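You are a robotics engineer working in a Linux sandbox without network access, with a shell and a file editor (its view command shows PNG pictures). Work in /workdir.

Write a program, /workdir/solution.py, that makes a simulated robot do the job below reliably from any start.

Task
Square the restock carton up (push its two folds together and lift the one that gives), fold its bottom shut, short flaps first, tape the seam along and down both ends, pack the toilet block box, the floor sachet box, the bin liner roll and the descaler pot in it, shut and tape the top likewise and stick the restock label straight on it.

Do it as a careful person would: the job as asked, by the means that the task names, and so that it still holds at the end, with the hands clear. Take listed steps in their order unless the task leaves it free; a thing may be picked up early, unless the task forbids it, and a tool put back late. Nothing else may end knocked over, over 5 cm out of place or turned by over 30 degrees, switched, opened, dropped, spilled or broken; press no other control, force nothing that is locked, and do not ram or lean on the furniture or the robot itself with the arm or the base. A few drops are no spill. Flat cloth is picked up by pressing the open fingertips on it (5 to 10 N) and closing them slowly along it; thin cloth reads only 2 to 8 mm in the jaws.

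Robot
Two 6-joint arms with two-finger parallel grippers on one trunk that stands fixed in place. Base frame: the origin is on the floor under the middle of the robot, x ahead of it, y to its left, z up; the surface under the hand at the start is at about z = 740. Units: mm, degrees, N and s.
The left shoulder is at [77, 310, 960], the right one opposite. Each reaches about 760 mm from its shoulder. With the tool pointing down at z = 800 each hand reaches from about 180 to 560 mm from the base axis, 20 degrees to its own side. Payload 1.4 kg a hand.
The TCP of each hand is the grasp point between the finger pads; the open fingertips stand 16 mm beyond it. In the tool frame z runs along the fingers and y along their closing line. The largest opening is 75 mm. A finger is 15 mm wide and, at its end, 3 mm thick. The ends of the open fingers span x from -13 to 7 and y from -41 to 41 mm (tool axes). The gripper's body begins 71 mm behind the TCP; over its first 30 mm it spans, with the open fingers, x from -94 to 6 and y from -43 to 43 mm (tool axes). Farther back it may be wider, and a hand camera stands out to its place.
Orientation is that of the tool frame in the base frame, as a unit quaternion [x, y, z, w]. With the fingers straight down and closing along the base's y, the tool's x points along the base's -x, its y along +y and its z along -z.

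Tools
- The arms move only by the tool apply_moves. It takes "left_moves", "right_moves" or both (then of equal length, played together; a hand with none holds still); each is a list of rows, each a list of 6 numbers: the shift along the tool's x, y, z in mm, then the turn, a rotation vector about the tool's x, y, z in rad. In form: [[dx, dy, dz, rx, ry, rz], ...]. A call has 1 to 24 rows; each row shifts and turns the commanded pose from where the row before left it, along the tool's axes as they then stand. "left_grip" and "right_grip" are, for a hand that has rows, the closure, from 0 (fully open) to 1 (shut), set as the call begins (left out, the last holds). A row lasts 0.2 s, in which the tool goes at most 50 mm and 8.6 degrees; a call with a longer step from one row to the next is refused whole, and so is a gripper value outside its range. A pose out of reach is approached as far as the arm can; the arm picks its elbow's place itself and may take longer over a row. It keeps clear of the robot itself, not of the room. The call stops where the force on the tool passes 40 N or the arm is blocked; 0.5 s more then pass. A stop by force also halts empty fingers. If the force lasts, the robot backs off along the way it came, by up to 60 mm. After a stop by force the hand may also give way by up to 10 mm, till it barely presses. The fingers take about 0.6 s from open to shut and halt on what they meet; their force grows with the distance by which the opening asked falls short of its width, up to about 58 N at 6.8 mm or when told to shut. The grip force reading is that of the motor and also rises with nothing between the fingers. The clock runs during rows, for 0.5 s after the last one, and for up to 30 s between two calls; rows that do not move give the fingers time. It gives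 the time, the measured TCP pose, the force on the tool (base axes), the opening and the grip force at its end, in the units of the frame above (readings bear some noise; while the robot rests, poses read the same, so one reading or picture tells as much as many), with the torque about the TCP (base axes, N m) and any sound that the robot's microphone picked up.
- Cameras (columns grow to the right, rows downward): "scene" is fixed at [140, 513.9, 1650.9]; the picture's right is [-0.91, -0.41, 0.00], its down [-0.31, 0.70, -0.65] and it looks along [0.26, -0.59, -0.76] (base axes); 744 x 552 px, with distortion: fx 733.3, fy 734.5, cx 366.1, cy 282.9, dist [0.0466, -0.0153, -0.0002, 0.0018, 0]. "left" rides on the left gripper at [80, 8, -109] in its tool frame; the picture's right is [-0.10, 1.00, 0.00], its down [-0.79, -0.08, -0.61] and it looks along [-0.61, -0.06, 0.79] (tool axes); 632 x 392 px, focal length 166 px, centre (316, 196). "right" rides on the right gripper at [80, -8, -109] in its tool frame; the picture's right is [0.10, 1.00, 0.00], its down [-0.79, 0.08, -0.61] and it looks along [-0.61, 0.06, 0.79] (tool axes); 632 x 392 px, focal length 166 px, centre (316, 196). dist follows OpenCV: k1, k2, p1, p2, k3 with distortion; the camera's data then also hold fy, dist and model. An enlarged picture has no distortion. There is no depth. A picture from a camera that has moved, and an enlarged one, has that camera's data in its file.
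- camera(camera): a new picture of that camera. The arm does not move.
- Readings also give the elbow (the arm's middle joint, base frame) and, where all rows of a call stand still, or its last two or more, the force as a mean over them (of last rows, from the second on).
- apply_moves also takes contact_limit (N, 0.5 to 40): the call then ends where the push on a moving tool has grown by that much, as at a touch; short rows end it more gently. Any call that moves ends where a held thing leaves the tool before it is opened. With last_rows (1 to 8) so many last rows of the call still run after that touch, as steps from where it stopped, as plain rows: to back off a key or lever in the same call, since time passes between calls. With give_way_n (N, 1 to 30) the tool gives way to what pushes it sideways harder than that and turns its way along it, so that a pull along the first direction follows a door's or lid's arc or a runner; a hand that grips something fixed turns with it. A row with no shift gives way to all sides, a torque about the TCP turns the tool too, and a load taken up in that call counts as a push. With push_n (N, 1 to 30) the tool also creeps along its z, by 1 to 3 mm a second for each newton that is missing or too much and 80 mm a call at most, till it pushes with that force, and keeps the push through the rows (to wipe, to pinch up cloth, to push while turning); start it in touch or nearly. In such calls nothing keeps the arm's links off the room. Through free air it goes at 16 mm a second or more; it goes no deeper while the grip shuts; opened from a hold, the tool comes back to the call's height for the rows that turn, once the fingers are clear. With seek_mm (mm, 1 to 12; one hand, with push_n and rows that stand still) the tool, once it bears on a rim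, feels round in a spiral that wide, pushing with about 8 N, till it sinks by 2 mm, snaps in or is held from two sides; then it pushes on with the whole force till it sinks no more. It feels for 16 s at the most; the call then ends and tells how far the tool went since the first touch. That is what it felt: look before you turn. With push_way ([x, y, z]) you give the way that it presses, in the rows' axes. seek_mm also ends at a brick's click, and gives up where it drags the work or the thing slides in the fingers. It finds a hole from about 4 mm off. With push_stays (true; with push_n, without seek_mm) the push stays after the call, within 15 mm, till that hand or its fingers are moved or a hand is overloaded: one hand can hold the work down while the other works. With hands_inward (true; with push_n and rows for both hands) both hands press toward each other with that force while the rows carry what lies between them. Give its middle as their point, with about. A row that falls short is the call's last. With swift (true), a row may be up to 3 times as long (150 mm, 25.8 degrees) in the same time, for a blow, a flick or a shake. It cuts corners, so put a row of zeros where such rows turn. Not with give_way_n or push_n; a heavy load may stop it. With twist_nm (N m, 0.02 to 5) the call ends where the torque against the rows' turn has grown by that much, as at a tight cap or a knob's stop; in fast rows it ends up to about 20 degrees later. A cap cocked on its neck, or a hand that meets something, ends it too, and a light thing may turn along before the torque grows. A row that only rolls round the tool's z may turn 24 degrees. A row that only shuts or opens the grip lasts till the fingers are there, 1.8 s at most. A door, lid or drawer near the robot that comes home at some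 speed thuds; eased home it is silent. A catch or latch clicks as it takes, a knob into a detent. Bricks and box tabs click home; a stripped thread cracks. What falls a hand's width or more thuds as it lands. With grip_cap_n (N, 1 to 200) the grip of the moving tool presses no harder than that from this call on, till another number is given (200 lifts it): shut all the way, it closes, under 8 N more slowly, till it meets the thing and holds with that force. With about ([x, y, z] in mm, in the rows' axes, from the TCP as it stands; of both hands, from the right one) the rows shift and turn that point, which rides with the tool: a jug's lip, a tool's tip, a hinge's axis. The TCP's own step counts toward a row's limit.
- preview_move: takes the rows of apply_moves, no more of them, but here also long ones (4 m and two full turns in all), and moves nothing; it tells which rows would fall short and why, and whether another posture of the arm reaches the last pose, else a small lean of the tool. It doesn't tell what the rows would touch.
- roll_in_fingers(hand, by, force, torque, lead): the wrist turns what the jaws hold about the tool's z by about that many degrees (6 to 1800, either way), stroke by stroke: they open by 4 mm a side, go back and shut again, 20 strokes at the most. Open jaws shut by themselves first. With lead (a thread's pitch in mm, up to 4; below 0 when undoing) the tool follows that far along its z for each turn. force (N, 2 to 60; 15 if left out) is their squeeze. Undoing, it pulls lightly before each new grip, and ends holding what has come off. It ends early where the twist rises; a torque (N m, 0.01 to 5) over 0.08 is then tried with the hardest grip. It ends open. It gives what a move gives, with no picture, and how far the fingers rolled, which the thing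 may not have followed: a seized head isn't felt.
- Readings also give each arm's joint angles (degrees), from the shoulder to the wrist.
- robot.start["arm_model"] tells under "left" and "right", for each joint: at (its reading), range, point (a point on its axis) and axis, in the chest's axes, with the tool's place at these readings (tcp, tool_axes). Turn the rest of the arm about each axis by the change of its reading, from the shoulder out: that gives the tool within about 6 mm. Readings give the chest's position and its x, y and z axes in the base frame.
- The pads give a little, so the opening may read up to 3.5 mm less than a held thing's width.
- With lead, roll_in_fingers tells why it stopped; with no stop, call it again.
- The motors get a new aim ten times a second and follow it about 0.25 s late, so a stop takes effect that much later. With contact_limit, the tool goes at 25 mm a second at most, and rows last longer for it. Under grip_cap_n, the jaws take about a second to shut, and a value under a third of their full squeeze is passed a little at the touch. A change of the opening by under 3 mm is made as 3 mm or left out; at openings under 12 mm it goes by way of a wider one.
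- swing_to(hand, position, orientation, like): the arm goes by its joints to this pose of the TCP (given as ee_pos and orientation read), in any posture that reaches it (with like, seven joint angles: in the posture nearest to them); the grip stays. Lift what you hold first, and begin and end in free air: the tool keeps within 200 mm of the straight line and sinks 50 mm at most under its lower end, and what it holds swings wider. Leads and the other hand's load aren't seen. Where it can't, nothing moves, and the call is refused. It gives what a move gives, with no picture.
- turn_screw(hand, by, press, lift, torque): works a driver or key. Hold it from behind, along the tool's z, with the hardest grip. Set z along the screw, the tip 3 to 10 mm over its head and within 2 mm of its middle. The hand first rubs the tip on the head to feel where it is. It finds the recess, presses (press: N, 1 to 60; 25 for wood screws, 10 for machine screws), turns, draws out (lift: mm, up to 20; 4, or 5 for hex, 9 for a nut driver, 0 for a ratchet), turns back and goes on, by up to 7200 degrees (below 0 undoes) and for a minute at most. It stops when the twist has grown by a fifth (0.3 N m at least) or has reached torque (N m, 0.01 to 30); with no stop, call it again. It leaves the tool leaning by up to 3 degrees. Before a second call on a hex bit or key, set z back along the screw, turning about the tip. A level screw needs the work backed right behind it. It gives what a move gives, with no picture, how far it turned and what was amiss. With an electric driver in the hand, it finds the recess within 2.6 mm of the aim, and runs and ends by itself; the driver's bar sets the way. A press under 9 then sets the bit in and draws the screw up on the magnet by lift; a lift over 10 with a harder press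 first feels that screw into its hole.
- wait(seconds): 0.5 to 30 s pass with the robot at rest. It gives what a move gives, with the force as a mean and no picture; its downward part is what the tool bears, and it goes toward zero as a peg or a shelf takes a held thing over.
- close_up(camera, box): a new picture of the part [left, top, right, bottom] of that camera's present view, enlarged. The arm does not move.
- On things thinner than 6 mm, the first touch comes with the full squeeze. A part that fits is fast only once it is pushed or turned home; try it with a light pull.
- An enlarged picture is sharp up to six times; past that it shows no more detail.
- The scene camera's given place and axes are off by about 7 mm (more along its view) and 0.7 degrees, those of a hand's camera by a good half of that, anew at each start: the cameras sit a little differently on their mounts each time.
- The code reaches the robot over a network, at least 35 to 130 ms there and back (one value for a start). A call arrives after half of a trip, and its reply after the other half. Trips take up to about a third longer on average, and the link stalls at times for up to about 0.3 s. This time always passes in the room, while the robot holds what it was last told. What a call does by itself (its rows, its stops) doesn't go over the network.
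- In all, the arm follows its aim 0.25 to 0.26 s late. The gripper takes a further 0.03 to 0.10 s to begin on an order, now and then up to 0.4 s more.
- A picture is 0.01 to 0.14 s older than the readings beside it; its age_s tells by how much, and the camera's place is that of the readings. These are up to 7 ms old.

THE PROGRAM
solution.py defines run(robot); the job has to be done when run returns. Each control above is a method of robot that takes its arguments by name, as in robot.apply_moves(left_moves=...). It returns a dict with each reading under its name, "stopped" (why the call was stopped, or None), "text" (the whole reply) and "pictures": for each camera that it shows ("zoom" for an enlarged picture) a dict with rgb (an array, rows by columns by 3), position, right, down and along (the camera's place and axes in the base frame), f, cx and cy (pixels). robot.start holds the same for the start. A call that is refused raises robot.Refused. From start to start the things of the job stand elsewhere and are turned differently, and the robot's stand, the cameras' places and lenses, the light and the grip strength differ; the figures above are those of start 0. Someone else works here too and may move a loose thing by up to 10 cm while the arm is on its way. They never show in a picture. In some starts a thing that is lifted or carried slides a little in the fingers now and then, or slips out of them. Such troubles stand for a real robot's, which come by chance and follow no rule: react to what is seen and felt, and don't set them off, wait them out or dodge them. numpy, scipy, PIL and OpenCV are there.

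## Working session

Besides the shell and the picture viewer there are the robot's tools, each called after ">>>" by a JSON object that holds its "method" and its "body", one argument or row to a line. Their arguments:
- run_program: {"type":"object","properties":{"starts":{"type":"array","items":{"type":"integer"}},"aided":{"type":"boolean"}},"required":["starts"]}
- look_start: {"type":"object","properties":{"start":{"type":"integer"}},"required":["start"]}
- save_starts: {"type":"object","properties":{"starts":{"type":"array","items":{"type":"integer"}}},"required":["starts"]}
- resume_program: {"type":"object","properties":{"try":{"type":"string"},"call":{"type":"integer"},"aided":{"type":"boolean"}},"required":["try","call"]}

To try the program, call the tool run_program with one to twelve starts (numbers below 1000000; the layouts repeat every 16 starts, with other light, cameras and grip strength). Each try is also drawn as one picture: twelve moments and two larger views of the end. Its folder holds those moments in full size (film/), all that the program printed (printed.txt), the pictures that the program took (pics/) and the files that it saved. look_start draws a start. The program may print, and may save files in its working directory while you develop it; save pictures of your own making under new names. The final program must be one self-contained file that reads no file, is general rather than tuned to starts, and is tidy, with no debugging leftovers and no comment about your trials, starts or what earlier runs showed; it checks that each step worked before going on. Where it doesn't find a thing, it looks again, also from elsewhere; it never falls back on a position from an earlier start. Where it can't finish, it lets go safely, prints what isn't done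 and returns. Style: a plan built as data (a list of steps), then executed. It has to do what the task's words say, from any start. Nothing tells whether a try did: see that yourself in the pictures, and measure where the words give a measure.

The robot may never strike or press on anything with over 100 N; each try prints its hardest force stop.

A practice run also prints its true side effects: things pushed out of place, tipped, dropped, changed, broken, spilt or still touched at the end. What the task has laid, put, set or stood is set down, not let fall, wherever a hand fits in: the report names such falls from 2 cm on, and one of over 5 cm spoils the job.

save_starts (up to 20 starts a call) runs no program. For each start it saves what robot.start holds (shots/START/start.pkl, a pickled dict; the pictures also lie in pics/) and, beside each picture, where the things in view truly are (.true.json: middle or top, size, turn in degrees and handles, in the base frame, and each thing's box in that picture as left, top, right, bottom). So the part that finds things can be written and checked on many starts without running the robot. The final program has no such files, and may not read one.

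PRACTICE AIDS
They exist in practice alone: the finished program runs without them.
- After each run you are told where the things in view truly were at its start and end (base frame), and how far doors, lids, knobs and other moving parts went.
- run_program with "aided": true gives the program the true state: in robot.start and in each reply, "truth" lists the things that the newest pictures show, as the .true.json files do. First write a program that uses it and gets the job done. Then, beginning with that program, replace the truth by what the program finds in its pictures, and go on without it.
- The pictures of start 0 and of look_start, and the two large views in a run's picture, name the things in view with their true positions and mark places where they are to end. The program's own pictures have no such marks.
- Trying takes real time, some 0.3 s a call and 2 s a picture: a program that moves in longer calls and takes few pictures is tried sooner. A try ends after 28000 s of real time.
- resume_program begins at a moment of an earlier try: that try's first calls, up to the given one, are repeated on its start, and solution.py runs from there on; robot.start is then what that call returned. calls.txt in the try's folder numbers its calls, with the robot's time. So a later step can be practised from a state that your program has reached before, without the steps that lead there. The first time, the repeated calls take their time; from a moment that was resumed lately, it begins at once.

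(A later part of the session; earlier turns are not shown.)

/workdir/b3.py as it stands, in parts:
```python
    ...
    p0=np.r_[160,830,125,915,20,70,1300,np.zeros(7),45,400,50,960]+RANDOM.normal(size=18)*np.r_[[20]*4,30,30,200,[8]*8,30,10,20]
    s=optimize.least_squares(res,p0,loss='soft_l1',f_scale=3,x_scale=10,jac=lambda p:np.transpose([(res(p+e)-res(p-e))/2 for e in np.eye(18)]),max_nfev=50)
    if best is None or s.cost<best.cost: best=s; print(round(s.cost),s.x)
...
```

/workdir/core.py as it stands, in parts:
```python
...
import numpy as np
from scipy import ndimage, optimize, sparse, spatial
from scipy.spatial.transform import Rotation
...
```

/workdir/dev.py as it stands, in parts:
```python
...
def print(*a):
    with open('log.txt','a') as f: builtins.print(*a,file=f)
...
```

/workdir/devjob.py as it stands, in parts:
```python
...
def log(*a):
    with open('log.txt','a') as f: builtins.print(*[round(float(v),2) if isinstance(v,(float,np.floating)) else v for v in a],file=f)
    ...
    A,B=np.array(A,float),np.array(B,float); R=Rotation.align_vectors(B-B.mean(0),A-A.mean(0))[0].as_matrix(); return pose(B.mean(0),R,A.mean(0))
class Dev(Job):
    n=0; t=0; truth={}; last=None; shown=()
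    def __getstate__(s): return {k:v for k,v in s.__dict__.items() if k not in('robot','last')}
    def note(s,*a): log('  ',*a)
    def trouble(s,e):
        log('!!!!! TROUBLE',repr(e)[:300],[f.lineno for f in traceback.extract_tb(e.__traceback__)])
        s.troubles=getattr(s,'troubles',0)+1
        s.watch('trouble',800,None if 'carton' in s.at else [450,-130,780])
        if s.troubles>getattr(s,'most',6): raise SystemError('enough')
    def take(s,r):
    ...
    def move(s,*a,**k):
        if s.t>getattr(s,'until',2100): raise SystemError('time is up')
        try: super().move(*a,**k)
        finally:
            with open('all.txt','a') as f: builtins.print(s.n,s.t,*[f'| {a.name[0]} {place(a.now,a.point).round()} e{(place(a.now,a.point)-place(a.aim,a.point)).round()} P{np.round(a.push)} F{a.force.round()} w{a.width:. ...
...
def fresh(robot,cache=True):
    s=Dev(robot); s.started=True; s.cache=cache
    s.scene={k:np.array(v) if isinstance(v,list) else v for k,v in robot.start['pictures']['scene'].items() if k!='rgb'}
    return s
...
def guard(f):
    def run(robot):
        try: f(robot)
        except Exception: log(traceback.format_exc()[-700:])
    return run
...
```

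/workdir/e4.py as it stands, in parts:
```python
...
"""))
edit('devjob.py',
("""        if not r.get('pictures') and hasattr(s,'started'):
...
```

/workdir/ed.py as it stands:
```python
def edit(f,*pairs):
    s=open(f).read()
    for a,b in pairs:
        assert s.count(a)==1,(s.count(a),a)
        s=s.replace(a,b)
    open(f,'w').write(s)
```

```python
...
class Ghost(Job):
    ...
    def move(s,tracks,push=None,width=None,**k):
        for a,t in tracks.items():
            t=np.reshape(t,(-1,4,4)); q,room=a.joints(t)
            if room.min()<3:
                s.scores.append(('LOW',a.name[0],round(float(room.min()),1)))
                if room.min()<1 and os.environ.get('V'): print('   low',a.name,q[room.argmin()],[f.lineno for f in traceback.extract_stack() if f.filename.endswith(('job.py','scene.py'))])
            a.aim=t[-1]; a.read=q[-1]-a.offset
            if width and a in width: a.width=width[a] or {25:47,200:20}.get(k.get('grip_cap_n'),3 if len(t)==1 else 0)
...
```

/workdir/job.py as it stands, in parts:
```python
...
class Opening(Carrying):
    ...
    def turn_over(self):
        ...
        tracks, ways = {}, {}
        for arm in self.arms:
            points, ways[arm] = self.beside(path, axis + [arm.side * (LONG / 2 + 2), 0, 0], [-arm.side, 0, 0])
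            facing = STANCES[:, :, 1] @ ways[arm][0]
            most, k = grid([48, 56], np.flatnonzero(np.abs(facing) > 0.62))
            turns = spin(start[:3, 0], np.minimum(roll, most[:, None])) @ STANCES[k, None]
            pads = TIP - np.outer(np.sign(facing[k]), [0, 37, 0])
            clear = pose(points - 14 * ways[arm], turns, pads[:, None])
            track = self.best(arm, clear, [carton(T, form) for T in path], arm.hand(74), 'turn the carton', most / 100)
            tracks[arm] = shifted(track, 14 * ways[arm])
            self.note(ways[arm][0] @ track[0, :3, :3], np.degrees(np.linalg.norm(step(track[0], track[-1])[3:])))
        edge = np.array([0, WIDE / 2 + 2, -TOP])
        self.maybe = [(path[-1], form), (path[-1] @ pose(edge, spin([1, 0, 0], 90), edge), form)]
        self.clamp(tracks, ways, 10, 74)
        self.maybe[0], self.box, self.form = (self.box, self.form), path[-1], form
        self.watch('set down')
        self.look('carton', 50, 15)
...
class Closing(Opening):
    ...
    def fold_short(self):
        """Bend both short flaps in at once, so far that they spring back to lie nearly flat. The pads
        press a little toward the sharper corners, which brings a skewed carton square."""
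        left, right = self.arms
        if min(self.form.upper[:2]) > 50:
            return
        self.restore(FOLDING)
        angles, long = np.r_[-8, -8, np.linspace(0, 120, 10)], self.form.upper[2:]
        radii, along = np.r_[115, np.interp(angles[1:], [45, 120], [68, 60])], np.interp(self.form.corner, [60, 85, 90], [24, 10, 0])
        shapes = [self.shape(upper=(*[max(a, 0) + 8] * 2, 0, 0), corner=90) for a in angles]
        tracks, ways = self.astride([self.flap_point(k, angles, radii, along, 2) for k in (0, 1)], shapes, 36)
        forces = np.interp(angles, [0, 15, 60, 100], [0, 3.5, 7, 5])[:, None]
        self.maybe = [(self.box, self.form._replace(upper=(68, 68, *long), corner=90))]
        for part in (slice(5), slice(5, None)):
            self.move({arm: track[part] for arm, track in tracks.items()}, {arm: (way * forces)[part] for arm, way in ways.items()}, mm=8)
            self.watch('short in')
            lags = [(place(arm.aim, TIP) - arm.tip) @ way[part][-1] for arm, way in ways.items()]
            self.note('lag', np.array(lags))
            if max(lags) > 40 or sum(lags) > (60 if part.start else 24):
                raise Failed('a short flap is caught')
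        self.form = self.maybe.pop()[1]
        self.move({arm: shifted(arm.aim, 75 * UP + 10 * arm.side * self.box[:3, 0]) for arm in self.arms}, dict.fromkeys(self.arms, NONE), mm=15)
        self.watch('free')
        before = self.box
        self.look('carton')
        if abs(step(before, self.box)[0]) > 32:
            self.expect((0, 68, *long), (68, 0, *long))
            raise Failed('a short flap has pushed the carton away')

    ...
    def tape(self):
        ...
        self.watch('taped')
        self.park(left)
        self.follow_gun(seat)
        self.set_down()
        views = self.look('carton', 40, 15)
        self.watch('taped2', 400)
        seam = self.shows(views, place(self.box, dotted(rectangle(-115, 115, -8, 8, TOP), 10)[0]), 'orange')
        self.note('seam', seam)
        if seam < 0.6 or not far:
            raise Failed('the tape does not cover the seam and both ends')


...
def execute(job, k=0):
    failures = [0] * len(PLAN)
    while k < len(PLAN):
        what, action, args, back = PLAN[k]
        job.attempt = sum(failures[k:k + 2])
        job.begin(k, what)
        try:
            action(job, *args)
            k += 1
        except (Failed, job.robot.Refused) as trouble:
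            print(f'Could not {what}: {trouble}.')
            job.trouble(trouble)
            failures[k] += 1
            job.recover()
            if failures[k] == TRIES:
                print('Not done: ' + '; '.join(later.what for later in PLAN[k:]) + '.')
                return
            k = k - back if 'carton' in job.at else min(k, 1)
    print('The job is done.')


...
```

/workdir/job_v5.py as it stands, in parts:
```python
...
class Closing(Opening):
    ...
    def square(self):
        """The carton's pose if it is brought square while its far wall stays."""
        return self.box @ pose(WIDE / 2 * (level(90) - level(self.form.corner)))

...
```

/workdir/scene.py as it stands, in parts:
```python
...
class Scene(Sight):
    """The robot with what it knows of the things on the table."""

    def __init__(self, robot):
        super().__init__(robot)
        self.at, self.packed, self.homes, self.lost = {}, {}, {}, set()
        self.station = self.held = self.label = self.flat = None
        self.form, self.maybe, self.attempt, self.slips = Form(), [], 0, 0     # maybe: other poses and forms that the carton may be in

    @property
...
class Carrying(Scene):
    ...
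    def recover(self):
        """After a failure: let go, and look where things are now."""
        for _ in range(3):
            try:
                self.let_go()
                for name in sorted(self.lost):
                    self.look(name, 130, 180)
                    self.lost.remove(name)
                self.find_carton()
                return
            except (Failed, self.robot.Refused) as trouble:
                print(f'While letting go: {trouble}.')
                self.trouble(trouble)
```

```bash
cd /workdir && python3 -c "import pyflakes" ; cat sol_dev.py; cat > build.py <<'E'
import re,sys
HEAD='''"""Squares up a flat carton, closes and tapes its bottom, packs it, closes and tapes its top and labels it.

The hand cameras first calibrate the arms and find the things. PLAN, at the end, lists the steps. Each step
plans its moves from what was last seen, and checks by feel, sound or sight that it has worked; after a
failure the robot lets go, looks again and takes the plan up where it has to. Units: mm, degrees, N.
"""
from contextlib import contextmanager, suppress
from functools import cached_property
from itertools import islice
from typing import Callable, NamedTuple

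import cv2
import numpy as np
from scipy import ndimage, optimize, sparse, spatial
from scipy.spatial.transform import Rotation
'''
DEV=re.compile(r'^\s*(if k % 2: )?(self\.(note|watch|roller|sighted|trouble)|job\.(begin|trouble))\(')
TITLES={'scene':'the things on the table','job':'the steps of the job'}
out=HEAD
for f in ('core','sight','carton','scene','job'):
    lines=[l for l in open(f+'.py').read().split('\n') if not DEV.match(l) and not re.match(r'(from \S+ )?import ',l)]
    body='\n'.join(lines).strip('\n')
    if f in TITLES: body='# '+'-'*64+' '+TITLES[f]+'\n\n'+body
    out+=('\n' if f=='core' else '\n\n')+body+'\n'
out=re.sub(r'(# -{20,}.*)\n+',r'\1\n\n',out)
if 'optimize.' not in out: out=out.replace('optimize, ','')
compile(out,'final','exec')
open('final.py','w').write(out)
import ast
tree=ast.parse(out)
for fn in ast.walk(tree):
    if isinstance(fn,ast.FunctionDef):
        st={n.id for n in ast.walk(fn) if isinstance(n,ast.Name) and isinstance(n.ctx,ast.Store)}|{a.arg for a in fn.args.args}
        ld={n.id for n in ast.walk(fn) if isinstance(n,ast.Name) and isinstance(n.ctx,ast.Load)}
        if st-ld-{'_','self'}: print('unused in',fn.name,st-ld-{'_','self'})
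        if len(re.findall(r'\b'+fn.name+r'\b',out))<2: print('never called',fn.name)
for n in tree.body:
    if isinstance(n,ast.Assign):
        for t in ast.walk(n):
            if isinstance(t,ast.Name) and isinstance(t.ctx,ast.Store) and t.id.isupper() and len(re.findall(r'\b'+t.id+r'\b',out))<2: print('unused const',t.id)
print(len(out.split('\n')),'lines',len(out),'chars; longest',max(map(len,out.split('\n'))),'over 140:',sum(len(l)>140 for l in out.split('\n')))
E
python3 build.py; sleep 200; cat g_a.txt
```

```text
import os,sys; os.environ['OMP_NUM_THREADS']=os.environ['OPENBLAS_NUM_THREADS']='1'; sys.path.insert(0,'/workdir')
from devjob import *
cv2.setNumThreads(1)
@guard
def run(robot):
    j=fresh(robot); execute(j,0)
unused in fold_short {'left', 'right'}
unused in tape {'along'}
2334 lines 128596 chars; longest 153 over 140: 11Traceback (most recent call last):
  File "<string>", line 1, in <module>
    import pyflakes
ModuleNotFoundError: No module named 'pyflakes'
```

```bash
cd /workdir && grep -h "rips" runs/07[014]*/log.txt | sort | uniq -c | sort -rn | head -30; grep -h " seam " runs/07[014]*/log.txt | grep -v TROUBLE | grep -v PRINT | awk '{print $2}' | sort -n | tr '\n' ' '; sleep 120; cat g_a.txt
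```

```text
     16    rips 1 9 2
      7    rips 2 9 3
      6    rips 2 8 3
      6    rips 1 8 2
      2    rips 1 0 1
      1    rips 3 9 3
      1    rips 2 9 2
      1    rips 1 9 3
      1    rips 1 8 1
      1    rips 1 7 0
0.0 tape the 0.03 0.96 0.96 0.96 0.96 0.98 0.98 0.98 1.0 1.0 1.0 1.0 1.0 1.0 1.0 1.0 1.0 1.0 1.0 1.0 1.0 1.0 1.0 1.0 1.0 1.0 1.0 1.0 1.0 1.0 1.0 1.0 1.0 1.0 1.0 1.0 1.0 1.0 1.0 1.0 0 [ 440. -130.] [1] ct0.97 cb0.68 [2] squa:b1.04 [4] ct0.98 [12] shov:b0.58 turn:l1.04 turn:r0.64 [14] astr:b0.39 [15] pt1.08 [16] pf0.83 [17] pb0.86 [18] pd0.86 [27] ct1.0 [28] shov:b0.6 [29] labe:l0.86 [30] dab:r1.42 [31] dab:l1.81 dab:r2.0 38s
1 [ 470. -130.] [1] nudg:b1.29 ct0.43 [2] squa:b1.16 [4] ct0.9 [7]  LOW2.0 [12] shov:b0.52 turn:l1.04 turn:r0.76 [15] pt1.08 [16] pf0.5 [17] cb0.75 pb0.86 [18] pd0.72 [21] astr:b0.34 [27] ct1.0 [29] labe:r0.75 [30] dab:l1.91 [31] dab:l1.81 dab:r2.0 38s
2 [ 420. -130.] [1] cf0.77 [2] squa:b1.33 [4] ct0.98 [12] shov:b0.58 turn:l1.05 turn:r0.55 [14] astr:b0.39 [15] pt1.05 [16] pf0.95 [17] cb0.75 pb0.86 [18] pd1.06 [27] ct1.0 [28] shov:b0.61 [29] labe:l0.87 [30] dab:r1.98 [31] dab:l1.81 dab:r2.0 46s
3 [ 420. -130.] [1] cf0.77 [2] squa:b0.93 [4] ct1.0 [12] shov:b0.58 turn:l1.05 turn:r0.55 [14] astr:b0.39 [15] pt1.08 [16] pf0.95 [17] cb0.75 pb0.86 [18] pd1.06 [27] ct1.0 [28] shov:b0.61 [29] labe:l0.87 [30] dab:r1.98 [31] dab:l1.81 dab:r2.0 42s
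4 [ 440. -130.] [1] cf0.75 [2] squa:b0.95 [4] ct0.96 [12] shov:b0.58 turn:l1.04 turn:r0.64 [14] astr:b0.39 [15] ct0.92 pt1.07 [16] pf0.95 [17] cd0.77 cb0.74 pb0.86 [18] pd0.86 [27] ct1.0 [28] shov:b0.6 [29] labe:l0.86 [30] dab:r1.42 [31] dab:l1.81 dab:r2.0 44s
5 [ 440. -130.] [1] nudg:b1.59 ct0.89 cb0.67 cd0.44 [2] squa:b1.33 [4] ct0.16 [12] shov:b0.58 turn:l1.04 turn:r0.64 [14] astr:b0.39 [15] pt1.08 [16] pf0.83 [17] pb0.86 [18] pd0.56 [27] ct0.16 [28] shov:b0.41 [29] labe:l0.01 LOW2.4 [30] dab:r1.98 [31] dab:l1.81 dab:r2.0 45s
6 [ 470. -130.] [1] ct0.42 [2] squa:b0.52 [4] ct0.88 [7]  LOW2.0 [12] shov:b0.52 turn:l1.04 turn:r0.76 [15] ct0.95 pt1.08 [16] pf0.72 [17] cb0.75 pb0.86 [18] pd0.72 [21] astr:b0.34 [27] ct1.0 [28] shov:b0.61 [29] labe:l0.87 [30] dab:r1.98 [31] dab:l1.81 dab:r2.0 45s
7 [ 440. -130.] [1] cd0.77 [2] squa:b1.06 [4] ct0.98 [12] shov:b0.58 turn:l1.04 turn:r0.64 [14] astr:b0.39 [15] ct0.95 pt1.1 [16] pf0.83 [17] cb0.75 pb0.86 [18] pd0.86 [27] ct1.0 [28] shov:b0.61 [29] labe:l0.86 [30] dab:r1.42 [31] dab:l1.81 dab:r2.0 44s
8 [ 460. -130.] [1] ct0.89 cf0.75 [2] squa:b1.03 [4] ct0.95 [12] shov:b0.51 turn:l1.04 turn:r0.73 [15] pt1.08 [16] pf0.83 [17] pb0.72 [18] pd0.85 [21] astr:b0.34 [27] ct1.0 [29] labe:r0.86 [30] dab:l1.9 [31] dab:l1.81 dab:r2.0 37s
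9 [ 470. -130.] [1] ct0.8 cf0.63 cd0.65 [2] squa:b0.87 [4] ct0.84 [7]  LOW2.0 [12] shov:b0.52 turn:l1.04 turn:r0.76 [15] pt1.09 [16] pf0.72 [17] cb0.76 pb0.86 [18] pd0.72 [21] astr:b0.34 [27] ct1.0 [28] shov:b0.61 [29] labe:r0.86 [30] dab:l1.67 [31] dab:l1.81 dab:r2.0 37s
10 [ 420. -140.] [1] nudg:b1.56 ct0.94 cf0.73 [2] squa:b1.24 [4] ct0.94 [12] shov:b0.56 turn:l1.04 turn:r0.66 [14] astr:b0.39 [15] pt1.11 [16] pf0.83 [17] pb0.81 [18] pd0.87 [27] ct1.0 [28] shov:b0.63 [29] labe:r0.79 [30] dab:l1.67 [31] dab:l1.81 dab:r2.0 36s
11 [ 460. -130.] [1] ct0.87 cf0.83 [2] squa:b1.13 [4] ct0.79 [12] shov:b0.51 turn:l1.04 turn:r0.73 [15] pt1.09 [16] pf0.95 [17] pb0.81 [18] pd0.85 [21] astr:b0.34 [27] ct1.0 [29] labe:r0.86 [30] dab:l1.9 [31] dab:l1.81 dab:r2.0 40s
12 [ 430. -130.] [1] ct0.95 cf0.8 cb0.62 cd0.77 [2] squa:b1.01 [4] ct0.89 [12] shov:b0.58 turn:l1.04 turn:r0.6 [15] pt1.1 [16] pf0.95 [17] pb0.81 [18] pd0.84 [27] ct1.0 [28] shov:b0.6 [29] labe:r0.86 [30] dab:l1.91 [31] dab:l1.91 dab:r2.0 38s
13 [ 440. -130.] [1] ct0.5 cb0.75 [2] squa:b1.12 [4] ct0.97 [12] shov:b0.58 turn:l1.04 turn:r0.64 [14] astr:b0.39 [15] pt1.08 [16] pf0.83 [17] pb0.86 [18] pd0.86 [27] ct1.0 [29] labe:r0.65 [30] dab:l1.91 [31] dab:l1.81 dab:r2.0 36s
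14 [ 440. -130.] [1] ct0.92 cf0.75 [2] squa:b0.81 LOW-0.2 [12] shov:b0.58 turn:l1.04 turn:r0.64 [14] astr:b0.39 [15] pt1.08 [16] pf0.95 [17] cb0.74 pb0.86 [18] pd0.86 [28] shov:b0.61 [29] labe:l0.86 [30] dab:r1.42 [31] dab:l1.81 dab:r2.0 39s
15 [ 440. -130.] [1] ct0.57 cf0.75 cd0.77 [2] squa:b1.07 [4] ct0.93 [12] shov:b0.58 turn:l1.04 turn:r0.64 [14] astr:b0.39 [15] pt1.08 [16] pf0.95 [17] pb0.81 [18] pd0.86 [27] ct1.0 [29] labe:r0.79 [30] dab:l1.91 [31] dab:l1.81 dab:r2.0 41s
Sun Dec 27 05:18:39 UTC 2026
```

```bash
cd /workdir && for d in runs/074*; do echo ${d##*_} $(grep -A1 "turn the carton .* score" $d/log.txt | grep -v '^--' | head -4 | sed 's/turn the carton//; s/\[ */[/g; s/  */ /g' | tr '\n' ' '); grep -A1 -E "^(clamped|set down)" $d/log.txt | grep " z " | sed -n '1,40p' | awk '{for(i=1;i<=NF;i++) if($i=="z") printf "%s %s %s %s|", $(i+1),$(i+2),$(i+3),$(i+4)}' | sed 's/\[//g; s/\]//g; s/\.//g; s/[a-zA-Z]\+-\?[0-9]*//g; s/0 0 100 *|//g' | cut -c1-150; echo; done
```

```text
start49 left score 1.05 room 26.0 z [0.8 -0.6 -0.3] [0. -0.7 0.7] 84.0 right score 0.5 room 9.0 z [0.7 0.7 -0.1] [0.1 0.8 0.6] 55.0
 -1 -0 -100| -1 0 -100|-22 -0 -98 |-98 -16 -11 |-86 -13 49 |-56 -9 82 |

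start50 left score 0.97 room 19.0 z [0.6 -0.4 -0.7] [-0.4 -0.7 0.6] 68.0 right score 0.37 room 6.0 z [0.5 0.9 -0.1] [-0.1 0.7 0.7] 55.0
 -0 -0 -100| -0 -0 -100|-22 -8 -97 |-97 -25 -6 |-96 -26 7 |-96 -27 0 |  

start52 left score 0.93 room 25.0 z [0.6 -0.4 -0.7] [-0.5 -0.7 0.5] 55.0 right score 0.39 room 8.0 z [0.7 0.7 -0.1] [0.1 0.8 0.5] 68.0
 0 0 -100| 0 0 -100| 0 0 -100| 0 0 -100| 0 0 -100| 0 0 -100| -0 -0 -100| 0 0 -100| 0 0 -100| 0 0 -100| 0 0 -100| 0 0 -100| -0 -0 -100| 0 0 -100|-24 -4

start53 left score 0.95 room 24.0 z [0.6 -0.4 -0.7] [-0.4 -0.7 0.6] 68.0 right score 0.36 room 5.0 z [0.5 0.9 -0.1] [0.1 0.8 0.6] 55.0
 -0 -0 -100| -1 -0 -100|-26 -10 -96 |-93 -33 15 |-92 -34 21 |-94 -34 0 |  

start54 left score 1.05 room 30.0 z [0.9 -0.4 -0.3] [-0.1 -0.8 0.7] 84.0 right score 0.32 room 5.0 z [0.5 0.9 -0.1] [-0.1 0.7 0.7] 55.0
 -0 -0 -100| -0 -0 -100|-25 -8 -97 |-95 -29 -11 |-95 -30 8 |-95 -31 0 |   -0 -0 100| 

start55 left score 1.01 room 28.0 z [0.6 -0.6 -0.5] [-0.2 -0.6 0.7] 84.0 right score 0.32 room 5.0 z [0.5 0.9 -0.1] [0.1 0.7 0.7] 55.0
 -0 -0 -100| -1 -0 -100|-25 -7 -96 |-90 -22 36 |-96 -26 9 |-96 -27 0 |  -0 -0 100|

start57 left score 1.06 room 26.0 z [0.8 -0.6 -0.3] [0. -0.6 0.8] 84.0 right score 0.2 room 10.0 z [0.7 0.7 -0.1] [0.1 0.9 0.5] 55.0
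 -1 -0 -100| -1 0 -100|-23 -7 -97 |-93 -27 23 |-93 -28 24 |-94 -33 0 |  

start58

start59 left score 1.05 room 31.0 z [0.9 -0.4 -0.3] [-0.1 -0.8 0.7] 84.0 right score 0.42 room 6.0 z [0.5 0.9 -0.1] [-0.1 0.7 0.7] 55.0
 -0 -0 -100| -0 -0 -100| -0 -0 -100| -0 -0 -100| 0 0 -100| -8 3 -100|-68 -13 -72 |

start61

start62 left score 1.01 room 23.0 z [0.6 -0.6 -0.5] [-0.2 -0.6 0.7] 84.0 right score 0.41 room 6.0 z [0.5 0.9 -0.1] [-0.1 0.7 0.7] 55.0
 -0 -0 -100| -0 -0 -100|-26 -8 -96 |-96 -26 -7 |-96 -28 3 |-95 -32 0 |  

start63 left score 1.0 room 29.0 z [0.9 -0.4 -0.3] [-0.2 -0.7 0.7] 84.0 right score 0.07 room 1.0 z [0.5 0.9 -0.1] [-0.1 0.8 0.6] 55.0
 -0 -0 -100| -0 -0 -100|-24 -9 -97 |-90 -29 -33 |-95 -30 -3 |
```

```bash
cd /workdir && python3 - <<'E'
from ed import edit
edit('job.py',
("""        press a little toward the sharper corners, which brings a skewed carton square.\"\"\"
        left, right = self.arms
""","""        press a little toward the sharper corners, which brings a skewed carton square.\"\"\"
"""),
("if seam < 0.6 or not far:","if seam < 0.6 or not along or not far:"),
("except (Failed, job.robot.Refused) as trouble:","except Exception as trouble:"))
edit('scene.py',("except (Failed, self.robot.Refused) as trouble:","except Exception as trouble:"))
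edit('devjob.py',("raise SystemError('enough')","raise Enough('enough')"),("raise SystemError('time is up')","raise Enough('time is up')"),
("class Dev(Job):","class Enough(BaseException): pass\nclass Dev(Job):"),("except Exception: log(","except BaseException: log("))
s=open('sol_dev.py').read().replace("import os,sys;","import os,sys; ENV=('numpy' in sys.modules,'cv2' in sys.modules,{k:v for k,v in os.environ.items() if 'THREAD' in k});").replace("j=fresh(robot);","log(ENV); j=fresh(robot);")
open('sol_dev.py','w').write(s)
E
python3 build.py; cp sol_dev.py solution.py; for f in job scene carton core; do cp $f.py ${f}_v9.py; done
```

```text
2333 lines 128540 chars; longest 153 over 140: 11
```

>>> {"method": "run_program", "body": {
  "starts": [64,65,67,68,69,70,72,74,75,76,77,79],
  "aided": true
}}

```text
start 64: the program ran to its end; ended at 797 s after 357 calls; force stops 0; side effects: none; picture: runs/075_start64/film.png
truly, at the start (base frame, mm): toilet block box middle [415.0, 100.0, 760.0], turned 28.0 degrees; restock carton inside top [375.0, -135.0, 828.0], turned -90.0 degrees; floor sachet box middle [458.0, 237.0, 758.0], turned 58.0 degrees; bin liner roll middle [613.0, -26.0, 758.0], turned -118.0 degrees; descaler pot middle [323.0, 236.0, 760.0], turned -176.0 degrees; restock label middle [595.0, 115.0, 815.0], turned -90.0 degrees; restock carton left bottom flap middle [330.0, -100.0, 749.0], turned to 0.0 degrees (shut 90.0, open 0.0); restock carton front bottom flap middle [326.0, -135.0, 742.0], turned to 0.0 degrees (shut 90.0, open 0.0); restock carton left wall middle [420.0, -100.0, 749.0], turned to 2.0 degrees (shut 90.0, open 0.0); restock carton back bottom flap middle [326.0, -305.0, 752.0], turned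 to 0.0 degrees (shut 90.0, open 0.0); restock carton back wall middle [420.0, -305.0, 752.0], turned to 178.0 degrees (shut 90.0, open 0.0); restock carton right bottom flap middle [330.0, -340.0, 745.0], turned to -0.0 degrees (shut 90.0, open 0.0); restock carton left top flap middle [510.0, -100.0, 749.0], turned to 0.0 degrees (shut 90.0, open 0.0); restock carton front top flap middle [514.0, -135.0, 742.0], turned to 0.0 degrees (shut 90.0, open 0.0); restock carton right wall middle [420.0, -340.0, 745.0], turned to 2.0 degrees (shut 90.0, open 0.0); label feeder middle [621.0, 115.0, 777.0], turned -90.0 degrees
truly, at the end (base frame, mm): restock carton middle [303.0, -230.0, 876.0], turned 13.0 degrees; toilet block box middle [393.0, 147.0, 760.0], turned 13.0 degrees; restock carton inside top [284.0, -145.0, 921.0], turned 13.0 degrees; floor sachet box middle [458.0, 237.0, 758.0], turned 58.0 degrees; bin liner roll middle [307.0, -725.0, 758.0], turned 160.0 degrees; descaler pot middle [323.0, 236.0, 760.0], turned -176.0 degrees; restock label middle [554.0, 103.0, 794.0], turned -90.0 degrees; restock carton front bottom flap middle [304.0, -234.0, 970.0], turned to -6.0 degrees (shut 90.0, open 0.0); restock carton left bottom flap middle [211.0, -172.0, 963.0], turned to 21.9 degrees (shut 90.0, open 0.0); red tape gun middle [447.0, -569.0, 769.0], turned 31.0 degrees; restock carton front top flap middle [303.0, -229.0, 783.0], turned to 0.6 degrees (shut 90.0, open 0.0); restock carton left wall middle [195.0, -169.0, 876.0], turned to 69.7 degrees (shut 90.0, open 0.0); restock carton left top flap middle [195.0, -169.0, 787.0], turned to -0.8 degrees (shut 90.0, open 0.0); restock carton back wall middle [325.0, -57.0, 876.0], turned to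 110.3 degrees (shut 90.0, open 0.0); restock carton back bottom flap middle [321.0, -40.0, 966.0], turned to -24.7 degrees (shut 90.0, open 0.0); restock carton back top flap middle [325.0, -58.0, 783.0], turned to 0.5 degrees (shut 90.0, open 0.0)
truly, parts that move: restock carton left bottom flap turns from 90 (shut) to 0 (open) degrees: 0 at the start, -6.2 to 68.6 on the way, 21.9 at the end; restock carton front bottom flap turns from 90 (shut) to 0 (open) degrees: 0 at the start, -24.1 to 4.8 on the way, -6 at the end; restock carton left wall turns from 90 (shut) to 0 (open) degrees: 2 at the start, 2 to 135 on the way, 69.7 at the end; restock carton back bottom flap turns from 90 (shut) to 0 (open) degrees: 0 at the start, -59.9 to 4.9 on the way, -24.7 at the end; restock carton back wall turns from 90 (shut) to 0 (open) degrees: 178 at the start, 45 to 178 on the way, 110.3 at the end; restock carton right bottom flap turns from 90 (shut) to 0 (open) degrees: -0 at the start, -0 to 84.7 on the way, 41.3 at the end; restock carton left top flap turns from 90 (shut) to 0 (open) degrees: 0 at the start, -2.3 to 0 on the way, -0.8 at the end; restock carton front top flap turns from 90 (shut) to 0 (open) degrees: 0 at the start, -1.3 to 9.1 on the way, 0.6 at the end

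start 65: the program ran to its end; ended at 1672 s after 811 calls; force stops 3, the hardest at 40 N; side effects: none; picture: runs/075_start65/film.png
truly, at the start (base frame, mm): restock carton middle [494.0, -76.0, 742.0], turned -60.0 degrees; toilet block box middle [417.0, 139.0, 760.0], turned -17.0 degrees; restock carton inside top [456.0, -98.0, 828.0], turned -60.0 degrees; floor sachet box middle [554.0, 183.0, 758.0], turned 84.0 degrees; bin liner roll middle [458.0, 308.0, 758.0], turned -130.0 degrees; descaler pot middle [576.0, 290.0, 760.0], turned 150.0 degrees; restock label middle [748.0, 93.0, 815.0], turned -67.0 degrees; restock carton left bottom flap middle [399.0, -90.0, 749.0], turned to 0.0 degrees (shut 90.0, open 0.0); restock carton front bottom flap middle [413.0, -123.0, 742.0], turned to 0.0 degrees (shut 90.0, open 0.0); restock carton left wall middle [477.0, -46.0, 749.0], turned to 2.0 degrees (shut 90.0, open 0.0); restock carton left top flap middle [555.0, -1.0, 749.0], turned to 0.0 degrees (shut 90.0, open 0.0); restock carton back bottom flap middle [497.0, -270.0, 752.0], turned to 0.0 degrees (shut 90.0, open 0.0); restock carton front top flap middle [576.0, -30.0, 742.0], turned to 0.0 degrees (shut 90.0, open 0.0); restock carton back wall middle [578.0, -224.0, 752.0], turned to 178.0 degrees (shut 90.0, open 0.0); restock carton back top flap middle [660.0, -177.0, 752.0], turned to 0.0 degrees (shut 90.0, open 0.0)
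truly, at the end (base frame, mm): restock carton middle [545.0, -48.0, 792.0], turned -42.0 degrees; toilet block box middle [480.0, -49.0, 767.0], turned -43.0 degrees; restock carton inside top [486.0, -112.0, 748.0], turned -42.0 degrees; floor sachet box middle [552.0, -114.0, 765.0], turned 147.0 degrees; bin liner roll middle [447.0, -111.0, 765.0], turned -41.0 degrees; restock label middle [470.0, -121.0, 845.0], turned -43.0 degrees; restock carton back wall middle [426.0, -175.0, 792.0], turned to 89.4 degrees (shut 90.0, open 0.0); restock carton back top flap middle [455.0, -144.0, 843.0], turned to 90.0 degrees (shut 90.0, open 0.0); red tape gun middle [588.0, -485.0, 769.0], turned 10.0 degrees; restock carton right top flap middle [544.0, -165.0, 839.0], turned to 89.8 degrees (shut 90.0, open 0.0); restock carton back bottom flap middle [455.0, -144.0, 742.0], turned to 90.0 degrees (shut 90.0, open 0.0); restock carton left top flap middle [427.0, -59.0, 839.0], turned to 89.8 degrees (shut 90.0, open 0.0)
truly, parts that move: restock carton left bottom flap turns from 90 (shut) to 0 (open) degrees: 0 at the start, 0 to 97.7 on the way, 89.7 at the end; restock carton front bottom flap turns from 90 (shut) to 0 (open) degrees: 0 at the start, -11.9 to 90.3 on the way, 90 at the end; restock carton left wall turns from 90 (shut) to 0 (open) degrees: 2 at the start, 2 to 135 on the way, 90.6 at the end; restock carton left top flap turns from 90 (shut) to 0 (open) degrees: 0 at the start, 0 to 126.2 on the way, 89.8 at the end; restock carton back bottom flap turns from 90 (shut) to 0 (open) degrees: 0 at the start, -41.5 to 90.3 on the way, 90 at the end; restock carton front top flap turns from 90 (shut) to 0 (open) degrees: 0 at the start, -20.7 to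 90.1 on the way, 90 at the end; restock carton back wall turns from 90 (shut) to 0 (open) degrees: 178 at the start, 45 to 178 on the way, 89.4 at the end; restock carton back top flap turns from 90 (shut) to 0 (open) degrees: 0 at the start, -14.1 to 90.3 on the way, 90 at the end

start 67: the program ran to its end; ended at 1293 s after 649 calls; force stops 0; side effects: none; picture: runs/075_start67/film.png
truly, at the start (base frame, mm): toilet block box middle [295.0, 161.0, 760.0], turned 71.0 degrees; restock carton inside top [400.0, -76.0, 828.0], turned -95.0 degrees; floor sachet box middle [407.0, 116.0, 758.0], turned -104.0 degrees; bin liner roll middle [286.0, 320.0, 758.0], turned -54.0 degrees; descaler pot middle [471.0, 305.0, 760.0], turned 151.0 degrees; restock label middle [610.0, 218.0, 815.0], turned -121.0 degrees; restock carton left bottom flap middle [359.0, -37.0, 749.0], turned to 0.0 degrees (shut 90.0, open 0.0); restock carton front bottom flap middle [351.0, -72.0, 742.0], turned to 0.0 degrees (shut 90.0, open 0.0); restock carton left wall middle [448.0, -46.0, 749.0], turned to 2.0 degrees (shut 90.0, open 0.0); restock carton back bottom flap middle [335.0, -241.0, 752.0], turned to 0.0 degrees (shut 90.0, open 0.0); restock carton right bottom flap middle [336.0, -276.0, 745.0], turned to -0.0 degrees (shut 90.0, open 0.0); restock carton back wall middle [429.0, -250.0, 752.0], turned to 178.0 degrees (shut 90.0, open 0.0); restock carton left top flap middle [538.0, -54.0, 749.0], turned to 0.0 degrees (shut 90.0, open 0.0); restock carton front top flap middle [538.0, -90.0, 742.0], turned to 0.0 degrees (shut 90.0, open 0.0); restock carton right wall middle [425.0, -285.0, 745.0], turned to 2.0 degrees (shut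 90.0, open 0.0); restock carton back top flap middle [522.0, -259.0, 752.0], turned to 0.0 degrees (shut 90.0, open 0.0)
truly, at the end (base frame, mm): restock carton middle [540.0, -111.0, 792.0], turned -84.0 degrees; toilet block box middle [489.0, -68.0, 767.0], turned 100.0 degrees; restock carton inside top [454.0, -121.0, 748.0], turned -84.0 degrees; floor sachet box middle [507.0, -180.0, 765.0], turned 109.0 degrees; bin liner roll middle [430.0, -97.0, 765.0], turned 97.0 degrees; descaler pot middle [447.0, -185.0, 768.0], turned 88.0 degrees; restock label middle [446.0, -124.0, 845.0], turned -84.0 degrees; red tape gun middle [457.0, -503.0, 769.0], turned 26.0 degrees; restock carton right wall middle [468.0, -245.0, 792.0], turned to 87.7 degrees (shut 90.0, open 0.0); restock carton right top flap middle [462.0, -202.0, 839.0], turned to 89.8 degrees (shut 90.0, open 0.0); restock carton back top flap middle [412.0, -132.0, 843.0], turned to 90.1 degrees (shut 90.0, open 0.0); restock carton back wall middle [369.0, -137.0, 792.0], turned to 92.3 degrees (shut 90.0, open 0.0); restock carton front top flap middle [498.0, -116.0, 843.0], turned to 90.1 degrees (shut 90.0, open 0.0); restock carton back bottom flap middle [412.0, -132.0, 742.0], turned to 90.0 degrees (shut 90.0, open 0.0)
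truly, parts that move: restock carton left bottom flap turns from 90 (shut) to 0 (open) degrees: 0 at the start, 0 to 132.5 on the way, 89.7 at the end; restock carton front bottom flap turns from 90 (shut) to 0 (open) degrees: 0 at the start, -41.7 to 90.3 on the way, 90 at the end; restock carton left wall turns from 90 (shut) to 0 (open) degrees: 2 at the start, 2 to 135 on the way, 87.7 at the end; restock carton back bottom flap turns from 90 (shut) to 0 (open) degrees: 0 at the start, -50 to 90.2 on the way, 90 at the end; restock carton right bottom flap turns from 90 (shut) to 0 (open) degrees: -0 at the start, -0 to 135.3 on the way, 89.7 at the end; restock carton back wall turns from 90 (shut) to 0 (open) degrees: 178 at the start, 45 to 178 on the way, 92.3 at the end; restock carton left top flap turns from 90 (shut) to 0 (open) degrees: 0 at the start, 0 to 126.2 on the way, 89.8 at the end; restock carton front top flap turns from 90 (shut) to 0 (open) degrees: 0 at the start, -49.8 to 90.2 on the way, 90.1 at the end

start 68: the program ran to its end; ended at 1785 s after 878 calls; force stops 0; side effects: none; picture: runs/075_start68/film.png
truly, at the start (base frame, mm): toilet block box middle [523.0, 133.0, 760.0], turned -23.0 degrees; restock carton inside top [484.0, -137.0, 828.0], turned -91.0 degrees; floor sachet box middle [325.0, -61.0, 758.0], turned 50.0 degrees; bin liner roll middle [613.0, 249.0, 758.0], turned -164.0 degrees; descaler pot middle [394.0, 131.0, 760.0], turned -111.0 degrees; restock label middle [665.0, 113.0, 815.0], turned -91.0 degrees; restock carton front bottom flap middle [434.0, -137.0, 742.0], turned to 0.0 degrees (shut 90.0, open 0.0); restock carton left bottom flap middle [439.0, -102.0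, 749.0], turned to 0.0 degrees (shut 90.0, open 0.0); restock carton back bottom flap middle [432.0, -307.0, 752.0], turned to 0.0 degrees (shut 90.0, open 0.0); restock carton right bottom flap middle [435.0, -342.0, 745.0], turned to -0.0 degrees (shut 90.0, open 0.0); restock carton left wall middle [529.0, -103.0, 749.0], turned to 2.0 degrees (shut 90.0, open 0.0); restock carton back wall middle [526.0, -308.0, 752.0], turned to 178.0 degrees (shut 90.0, open 0.0); restock carton right wall middle [525.0, -343.0, 745.0], turned to 2.0 degrees (shut 90.0, open 0.0); restock carton left top flap middle [619.0, -104.0, 749.0], turned to 0.0 degrees (shut 90.0, open 0.0); restock carton front top flap middle [622.0, -139.0, 742.0], turned to 0.0 degrees (shut 90.0, open 0.0); restock carton back top flap middle [620.0, -309.0, 752.0], turned to 0.0 degrees (shut 90.0, open 0.0)
truly, at the end (base frame, mm): restock carton middle [550.0, -106.0, 792.0], turned -80.0 degrees; toilet block box middle [501.0, -69.0, 767.0], turned 106.0 degrees; restock carton inside top [465.0, -120.0, 748.0], turned -80.0 degrees; floor sachet box middle [518.0, -173.0, 765.0], turned -69.0 degrees; bin liner roll middle [443.0, -104.0, 764.0], turned 102.0 degrees; descaler pot middle [459.0, -189.0, 768.0], turned -170.0 degrees; restock label middle [455.0, -124.0, 845.0], turned -81.0 degrees; restock carton right top flap middle [477.0, -202.0, 839.0], turned to 89.7 degrees (shut 90.0, open 0.0); restock carton right wall middle [485.0, -244.0, 792.0], turned to 87.7 degrees (shut 90.0, open 0.0); red tape gun middle [511.0, -619.0, 769.0], turned 14.0 degrees; restock carton back top flap middle [423.0, -134.0, 843.0], turned to 89.9 degrees (shut 90.0, open 0.0); restock carton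 back wall middle [380.0, -141.0, 792.0], turned to 92.3 degrees (shut 90.0, open 0.0); restock carton back bottom flap middle [423.0, -134.0, 742.0], turned to 90.0 degrees (shut 90.0, open 0.0); restock carton front top flap middle [507.0, -113.0, 843.0], turned to 89.8 degrees (shut 90.0, open 0.0)
truly, parts that move: restock carton front bottom flap turns from 90 (shut) to 0 (open) degrees: 0 at the start, -41 to 90.3 on the way, 90 at the end; restock carton left bottom flap turns from 90 (shut) to 0 (open) degrees: 0 at the start, 0 to 131.3 on the way, 89.7 at the end; restock carton back bottom flap turns from 90 (shut) to 0 (open) degrees: 0 at the start, -55 to 90 on the way, 90 at the end; restock carton right bottom flap turns from 90 (shut) to 0 (open) degrees: -0 at the start, -0 to 134.8 on the way, 89.7 at the end; restock carton left wall turns from 90 (shut) to 0 (open) degrees: 2 at the start, 2 to 135 on the way, 87.7 at the end; restock carton back wall turns from 90 (shut) to 0 (open) degrees: 178 at the start, 45 to 178 on the way, 92.3 at the end; restock carton right wall turns from 90 (shut) to 0 (open) degrees: 2 at the start, 2 to 135 on the way, 87.7 at the end; restock carton left top flap turns from 90 (shut) to 0 (open) degrees: 0 at the start, 0 to 126.3 on the way, 89.7 at the end

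start 69: the program ran to its end; ended at 828 s after 331 calls; force stops 0; side effects: none; picture: runs/075_start69/film.png
truly, at the start (base frame, mm): restock carton middle [327.0, -169.0, 742.0], turned -147.0 degrees; toilet block box middle [483.0, 9.0, 760.0], turned -18.0 degrees; restock carton inside top [302.0, -131.0, 828.0], turned -147.0 degrees; floor sachet box middle [623.0, 205.0, 758.0], turned -138.0 degrees; bin liner roll middle [642.0, -16.0, 758.0], turned -151.0 degrees; descaler pot middle [421.0, 92.0, 760.0], turned 120.0 degrees; restock label middle [727.0, -107.0, 815.0], turned -164.0 degrees; restock carton left wall middle [356.0, -150.0, 749.0], turned to 2.0 degrees (shut 90.0, open 0.0); restock carton left bottom flap middle [307.0, -74.0, 749.0], turned to 0.0 degrees (shut 90.0, open 0.0); restock carton front bottom flap middle [275.0, -90.0, 742.0], turned to 0.0 degrees (shut 90.0, open 0.0); restock carton left top flap middle [405.0, -225.0, 749.0], turned to 0.0 degrees (shut 90.0, open 0.0); restock carton front top flap middle [378.0, -247.0, 742.0], turned to 0.0 degrees (shut 90.0, open 0.0); restock carton back wall middle [184.0, -261.0, 752.0], turned to 178.0 degrees (shut 90.0, open 0.0); restock carton back bottom flap middle [133.0, -183.0, 752.0], turned to 0.0 degrees (shut 90.0, open 0.0); restock carton back top flap middle [236.0, -340.0, 752.0], turned to 0.0 degrees (shut 90.0, open 0.0); carton leaflet middle [493.0, -480.0, 873.0], turned -135.0 degrees
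truly, at the end (base frame, mm): restock carton middle [326.0, -192.0, 917.0], turned -64.0 degrees; toilet block box middle [-54.0, -544.0, 760.0], turned 160.0 degrees; restock carton inside top [372.0, -169.0, 834.0], turned -64.0 degrees; floor sachet box middle [623.0, 205.0, 758.0], turned -138.0 degrees; bin liner roll middle [121.0, -771.0, 758.0], turned 180.0 degrees; descaler pot middle [301.0, -455.0, 761.0], turned 120.0 degrees; restock label middle [727.0, -107.0, 815.0], turned -164.0 degrees; restock carton front bottom flap middle [410.0, -151.0, 929.0], turned to -6.1 degrees (shut 90.0, open 0.0); restock carton left bottom flap middle [369.0, -72.0, 840.0], turned to 28.5 degrees (shut 90.0, open 0.0); restock carton front top flap middle [242.0, -232.0, 911.0], turned to -0.8 degrees (shut 90.0, open 0.0); restock carton left wall middle [285.0, -90.0, 831.0], turned to 81.8 degrees (shut 90.0, open 0.0); restock carton left top flap middle [204.0, -130.0, 824.0], turned to 1.3 degrees (shut 90.0, open 0.0); restock carton right bottom flap middle [442.0, -247.0, 833.0], turned to 51.9 degrees (shut 90.0, open 0.0); restock carton right wall middle [391.0, -309.0, 832.0], turned to 81.8 degrees (shut 90.0, open 0.0); restock carton right top flap middle [310.0, -349.0, 825.0], turned to -0.7 degrees (shut 90.0, open 0.0); restock carton back bottom flap middle [433.0, -167.0, 746.0], turned to -9.6 degrees (shut 90.0, open 0.0)
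truly, parts that move: restock carton left wall turns from 90 (shut) to 0 (open) degrees: 2 at the start, 2 to 135 on the way, 81.8 at the end; restock carton left bottom flap turns from 90 (shut) to 0 (open) degrees: 0 at the start, 0 to 36.2 on the way, 28.5 at the end; restock carton front bottom flap turns from 90 (shut) to 0 (open) degrees: 0 at the start, -39 to 1.1 on the way, -6.1 at the end; restock carton left top flap turns from 90 (shut) to 0 (open) degrees: 0 at the start, -14.7 to 1.7 on the way, 1.3 at the end; restock carton front top flap turns from 90 (shut) to 0 (open) degrees: 0 at the start, -1.4 to 10.8 on the way, -0.8 at the end; restock carton back wall turns from 90 (shut) to 0 (open) degrees: 178 at the start, 45 to 178 on the way, 98.2 at the end; restock carton back bottom flap turns from 90 (shut) to 0 (open) degrees: 0 at the start, -51.4 to 4.3 on the way, -9.6 at the end; restock carton back top flap turns from 90 (shut) to 0 (open) degrees: 0 at the start, -1.5 to 18.4 on the way, 6.5 at the end

start 70: the program ran to its end; ended at 1407 s after 707 calls; force stops 0; side effects: none; picture: runs/075_start70/film.png
truly, at the start (base frame, mm): restock carton middle [501.0, -135.0, 742.0], turned -79.0 degrees; toilet block box middle [502.0, 60.0, 760.0], turned -27.0 degrees; restock carton inside top [458.0, -144.0, 828.0], turned -79.0 degrees; floor sachet box middle [576.0, 195.0, 758.0], turned 142.0 degrees; bin liner roll middle [429.0, 190.0, 758.0], turned -56.0 degrees; descaler pot middle [636.0, 92.0, 760.0], turned 126.0 degrees; restock label middle [726.0, 149.0, 815.0], turned -87.0 degrees; restock carton left bottom flap middle [406.0, -118.0, 749.0], turned to 0.0 degrees (shut 90.0, open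 0.0); restock carton front bottom flap middle [409.0, -153.0, 742.0], turned to 0.0 degrees (shut 90.0, open 0.0); restock carton left wall middle [495.0, -101.0, 749.0], turned to 2.0 degrees (shut 90.0, open 0.0); restock carton back bottom flap middle [442.0, -320.0, 752.0], turned to 0.0 degrees (shut 90.0, open 0.0); restock carton right bottom flap middle [452.0, -354.0, 745.0], turned to -0.0 degrees (shut 90.0, open 0.0); restock carton back wall middle [534.0, -302.0, 752.0], turned to 178.0 degrees (shut 90.0, open 0.0); restock carton left top flap middle [583.0, -84.0, 749.0], turned to 0.0 degrees (shut 90.0, open 0.0); restock carton front top flap middle [593.0, -117.0, 742.0], turned to 0.0 degrees (shut 90.0, open 0.0); restock carton right wall middle [540.0, -337.0, 745.0], turned to 2.0 degrees (shut 90.0, open 0.0)
truly, at the end (base frame, mm): restock carton middle [571.0, -100.0, 792.0], turned -81.0 degrees; toilet block box middle [513.0, -62.0, 767.0], turned 100.0 degrees; restock carton inside top [485.0, -114.0, 748.0], turned -81.0 degrees; bin liner roll middle [452.0, -94.0, 765.0], turned -79.0 degrees; descaler pot middle [486.0, -176.0, 768.0], turned 48.0 degrees; restock label middle [473.0, -118.0, 845.0], turned -81.0 degrees; restock carton right top flap middle [497.0, -195.0, 839.0], turned to 89.9 degrees (shut 90.0, open 0.0); restock carton right wall middle [505.0, -237.0, 792.0], turned to 87.8 degrees (shut 90.0, open 0.0); restock carton back top flap middle [443.0, -127.0, 843.0], turned to 90.1 degrees (shut 90.0, open 0.0); restock carton back wall middle [400.0, -134.0, 792.0], turned to 92.2 degrees (shut 90.0, open 0.0); red tape gun middle [585.0, -529.0, 769.0], turned -2.0 degrees; restock carton back bottom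 flap middle [443.0, -127.0, 742.0], turned to 90.0 degrees (shut 90.0, open 0.0); restock carton front top flap middle [528.0, -107.0, 843.0], turned to 90.1 degrees (shut 90.0, open 0.0)
truly, parts that move: restock carton left bottom flap turns from 90 (shut) to 0 (open) degrees: 0 at the start, 0 to 132.1 on the way, 89.7 at the end; restock carton front bottom flap turns from 90 (shut) to 0 (open) degrees: 0 at the start, -49.3 to 90.3 on the way, 90 at the end; restock carton left wall turns from 90 (shut) to 0 (open) degrees: 2 at the start, 2 to 135 on the way, 87.8 at the end; restock carton back bottom flap turns from 90 (shut) to 0 (open) degrees: 0 at the start, -51.9 to 90.3 on the way, 90 at the end; restock carton right bottom flap turns from 90 (shut) to 0 (open) degrees: -0 at the start, -0.1 to 136.6 on the way, 89.7 at the end; restock carton back wall turns from 90 (shut) to 0 (open) degrees: 178 at the start, 45 to 178 on the way, 92.2 at the end; restock carton left top flap turns from 90 (shut) to 0 (open) degrees: 0 at the start, 0 to 126.2 on the way, 89.9 at the end; restock carton front top flap turns from 90 (shut) to 0 (open) degrees: 0 at the start, -46.5 to 90.3 on the way, 90.1 at the end

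start 72: the program ran to its end; ended at 715 s after 338 calls; force stops 0; side effects: none; picture: runs/075_start72/film.png
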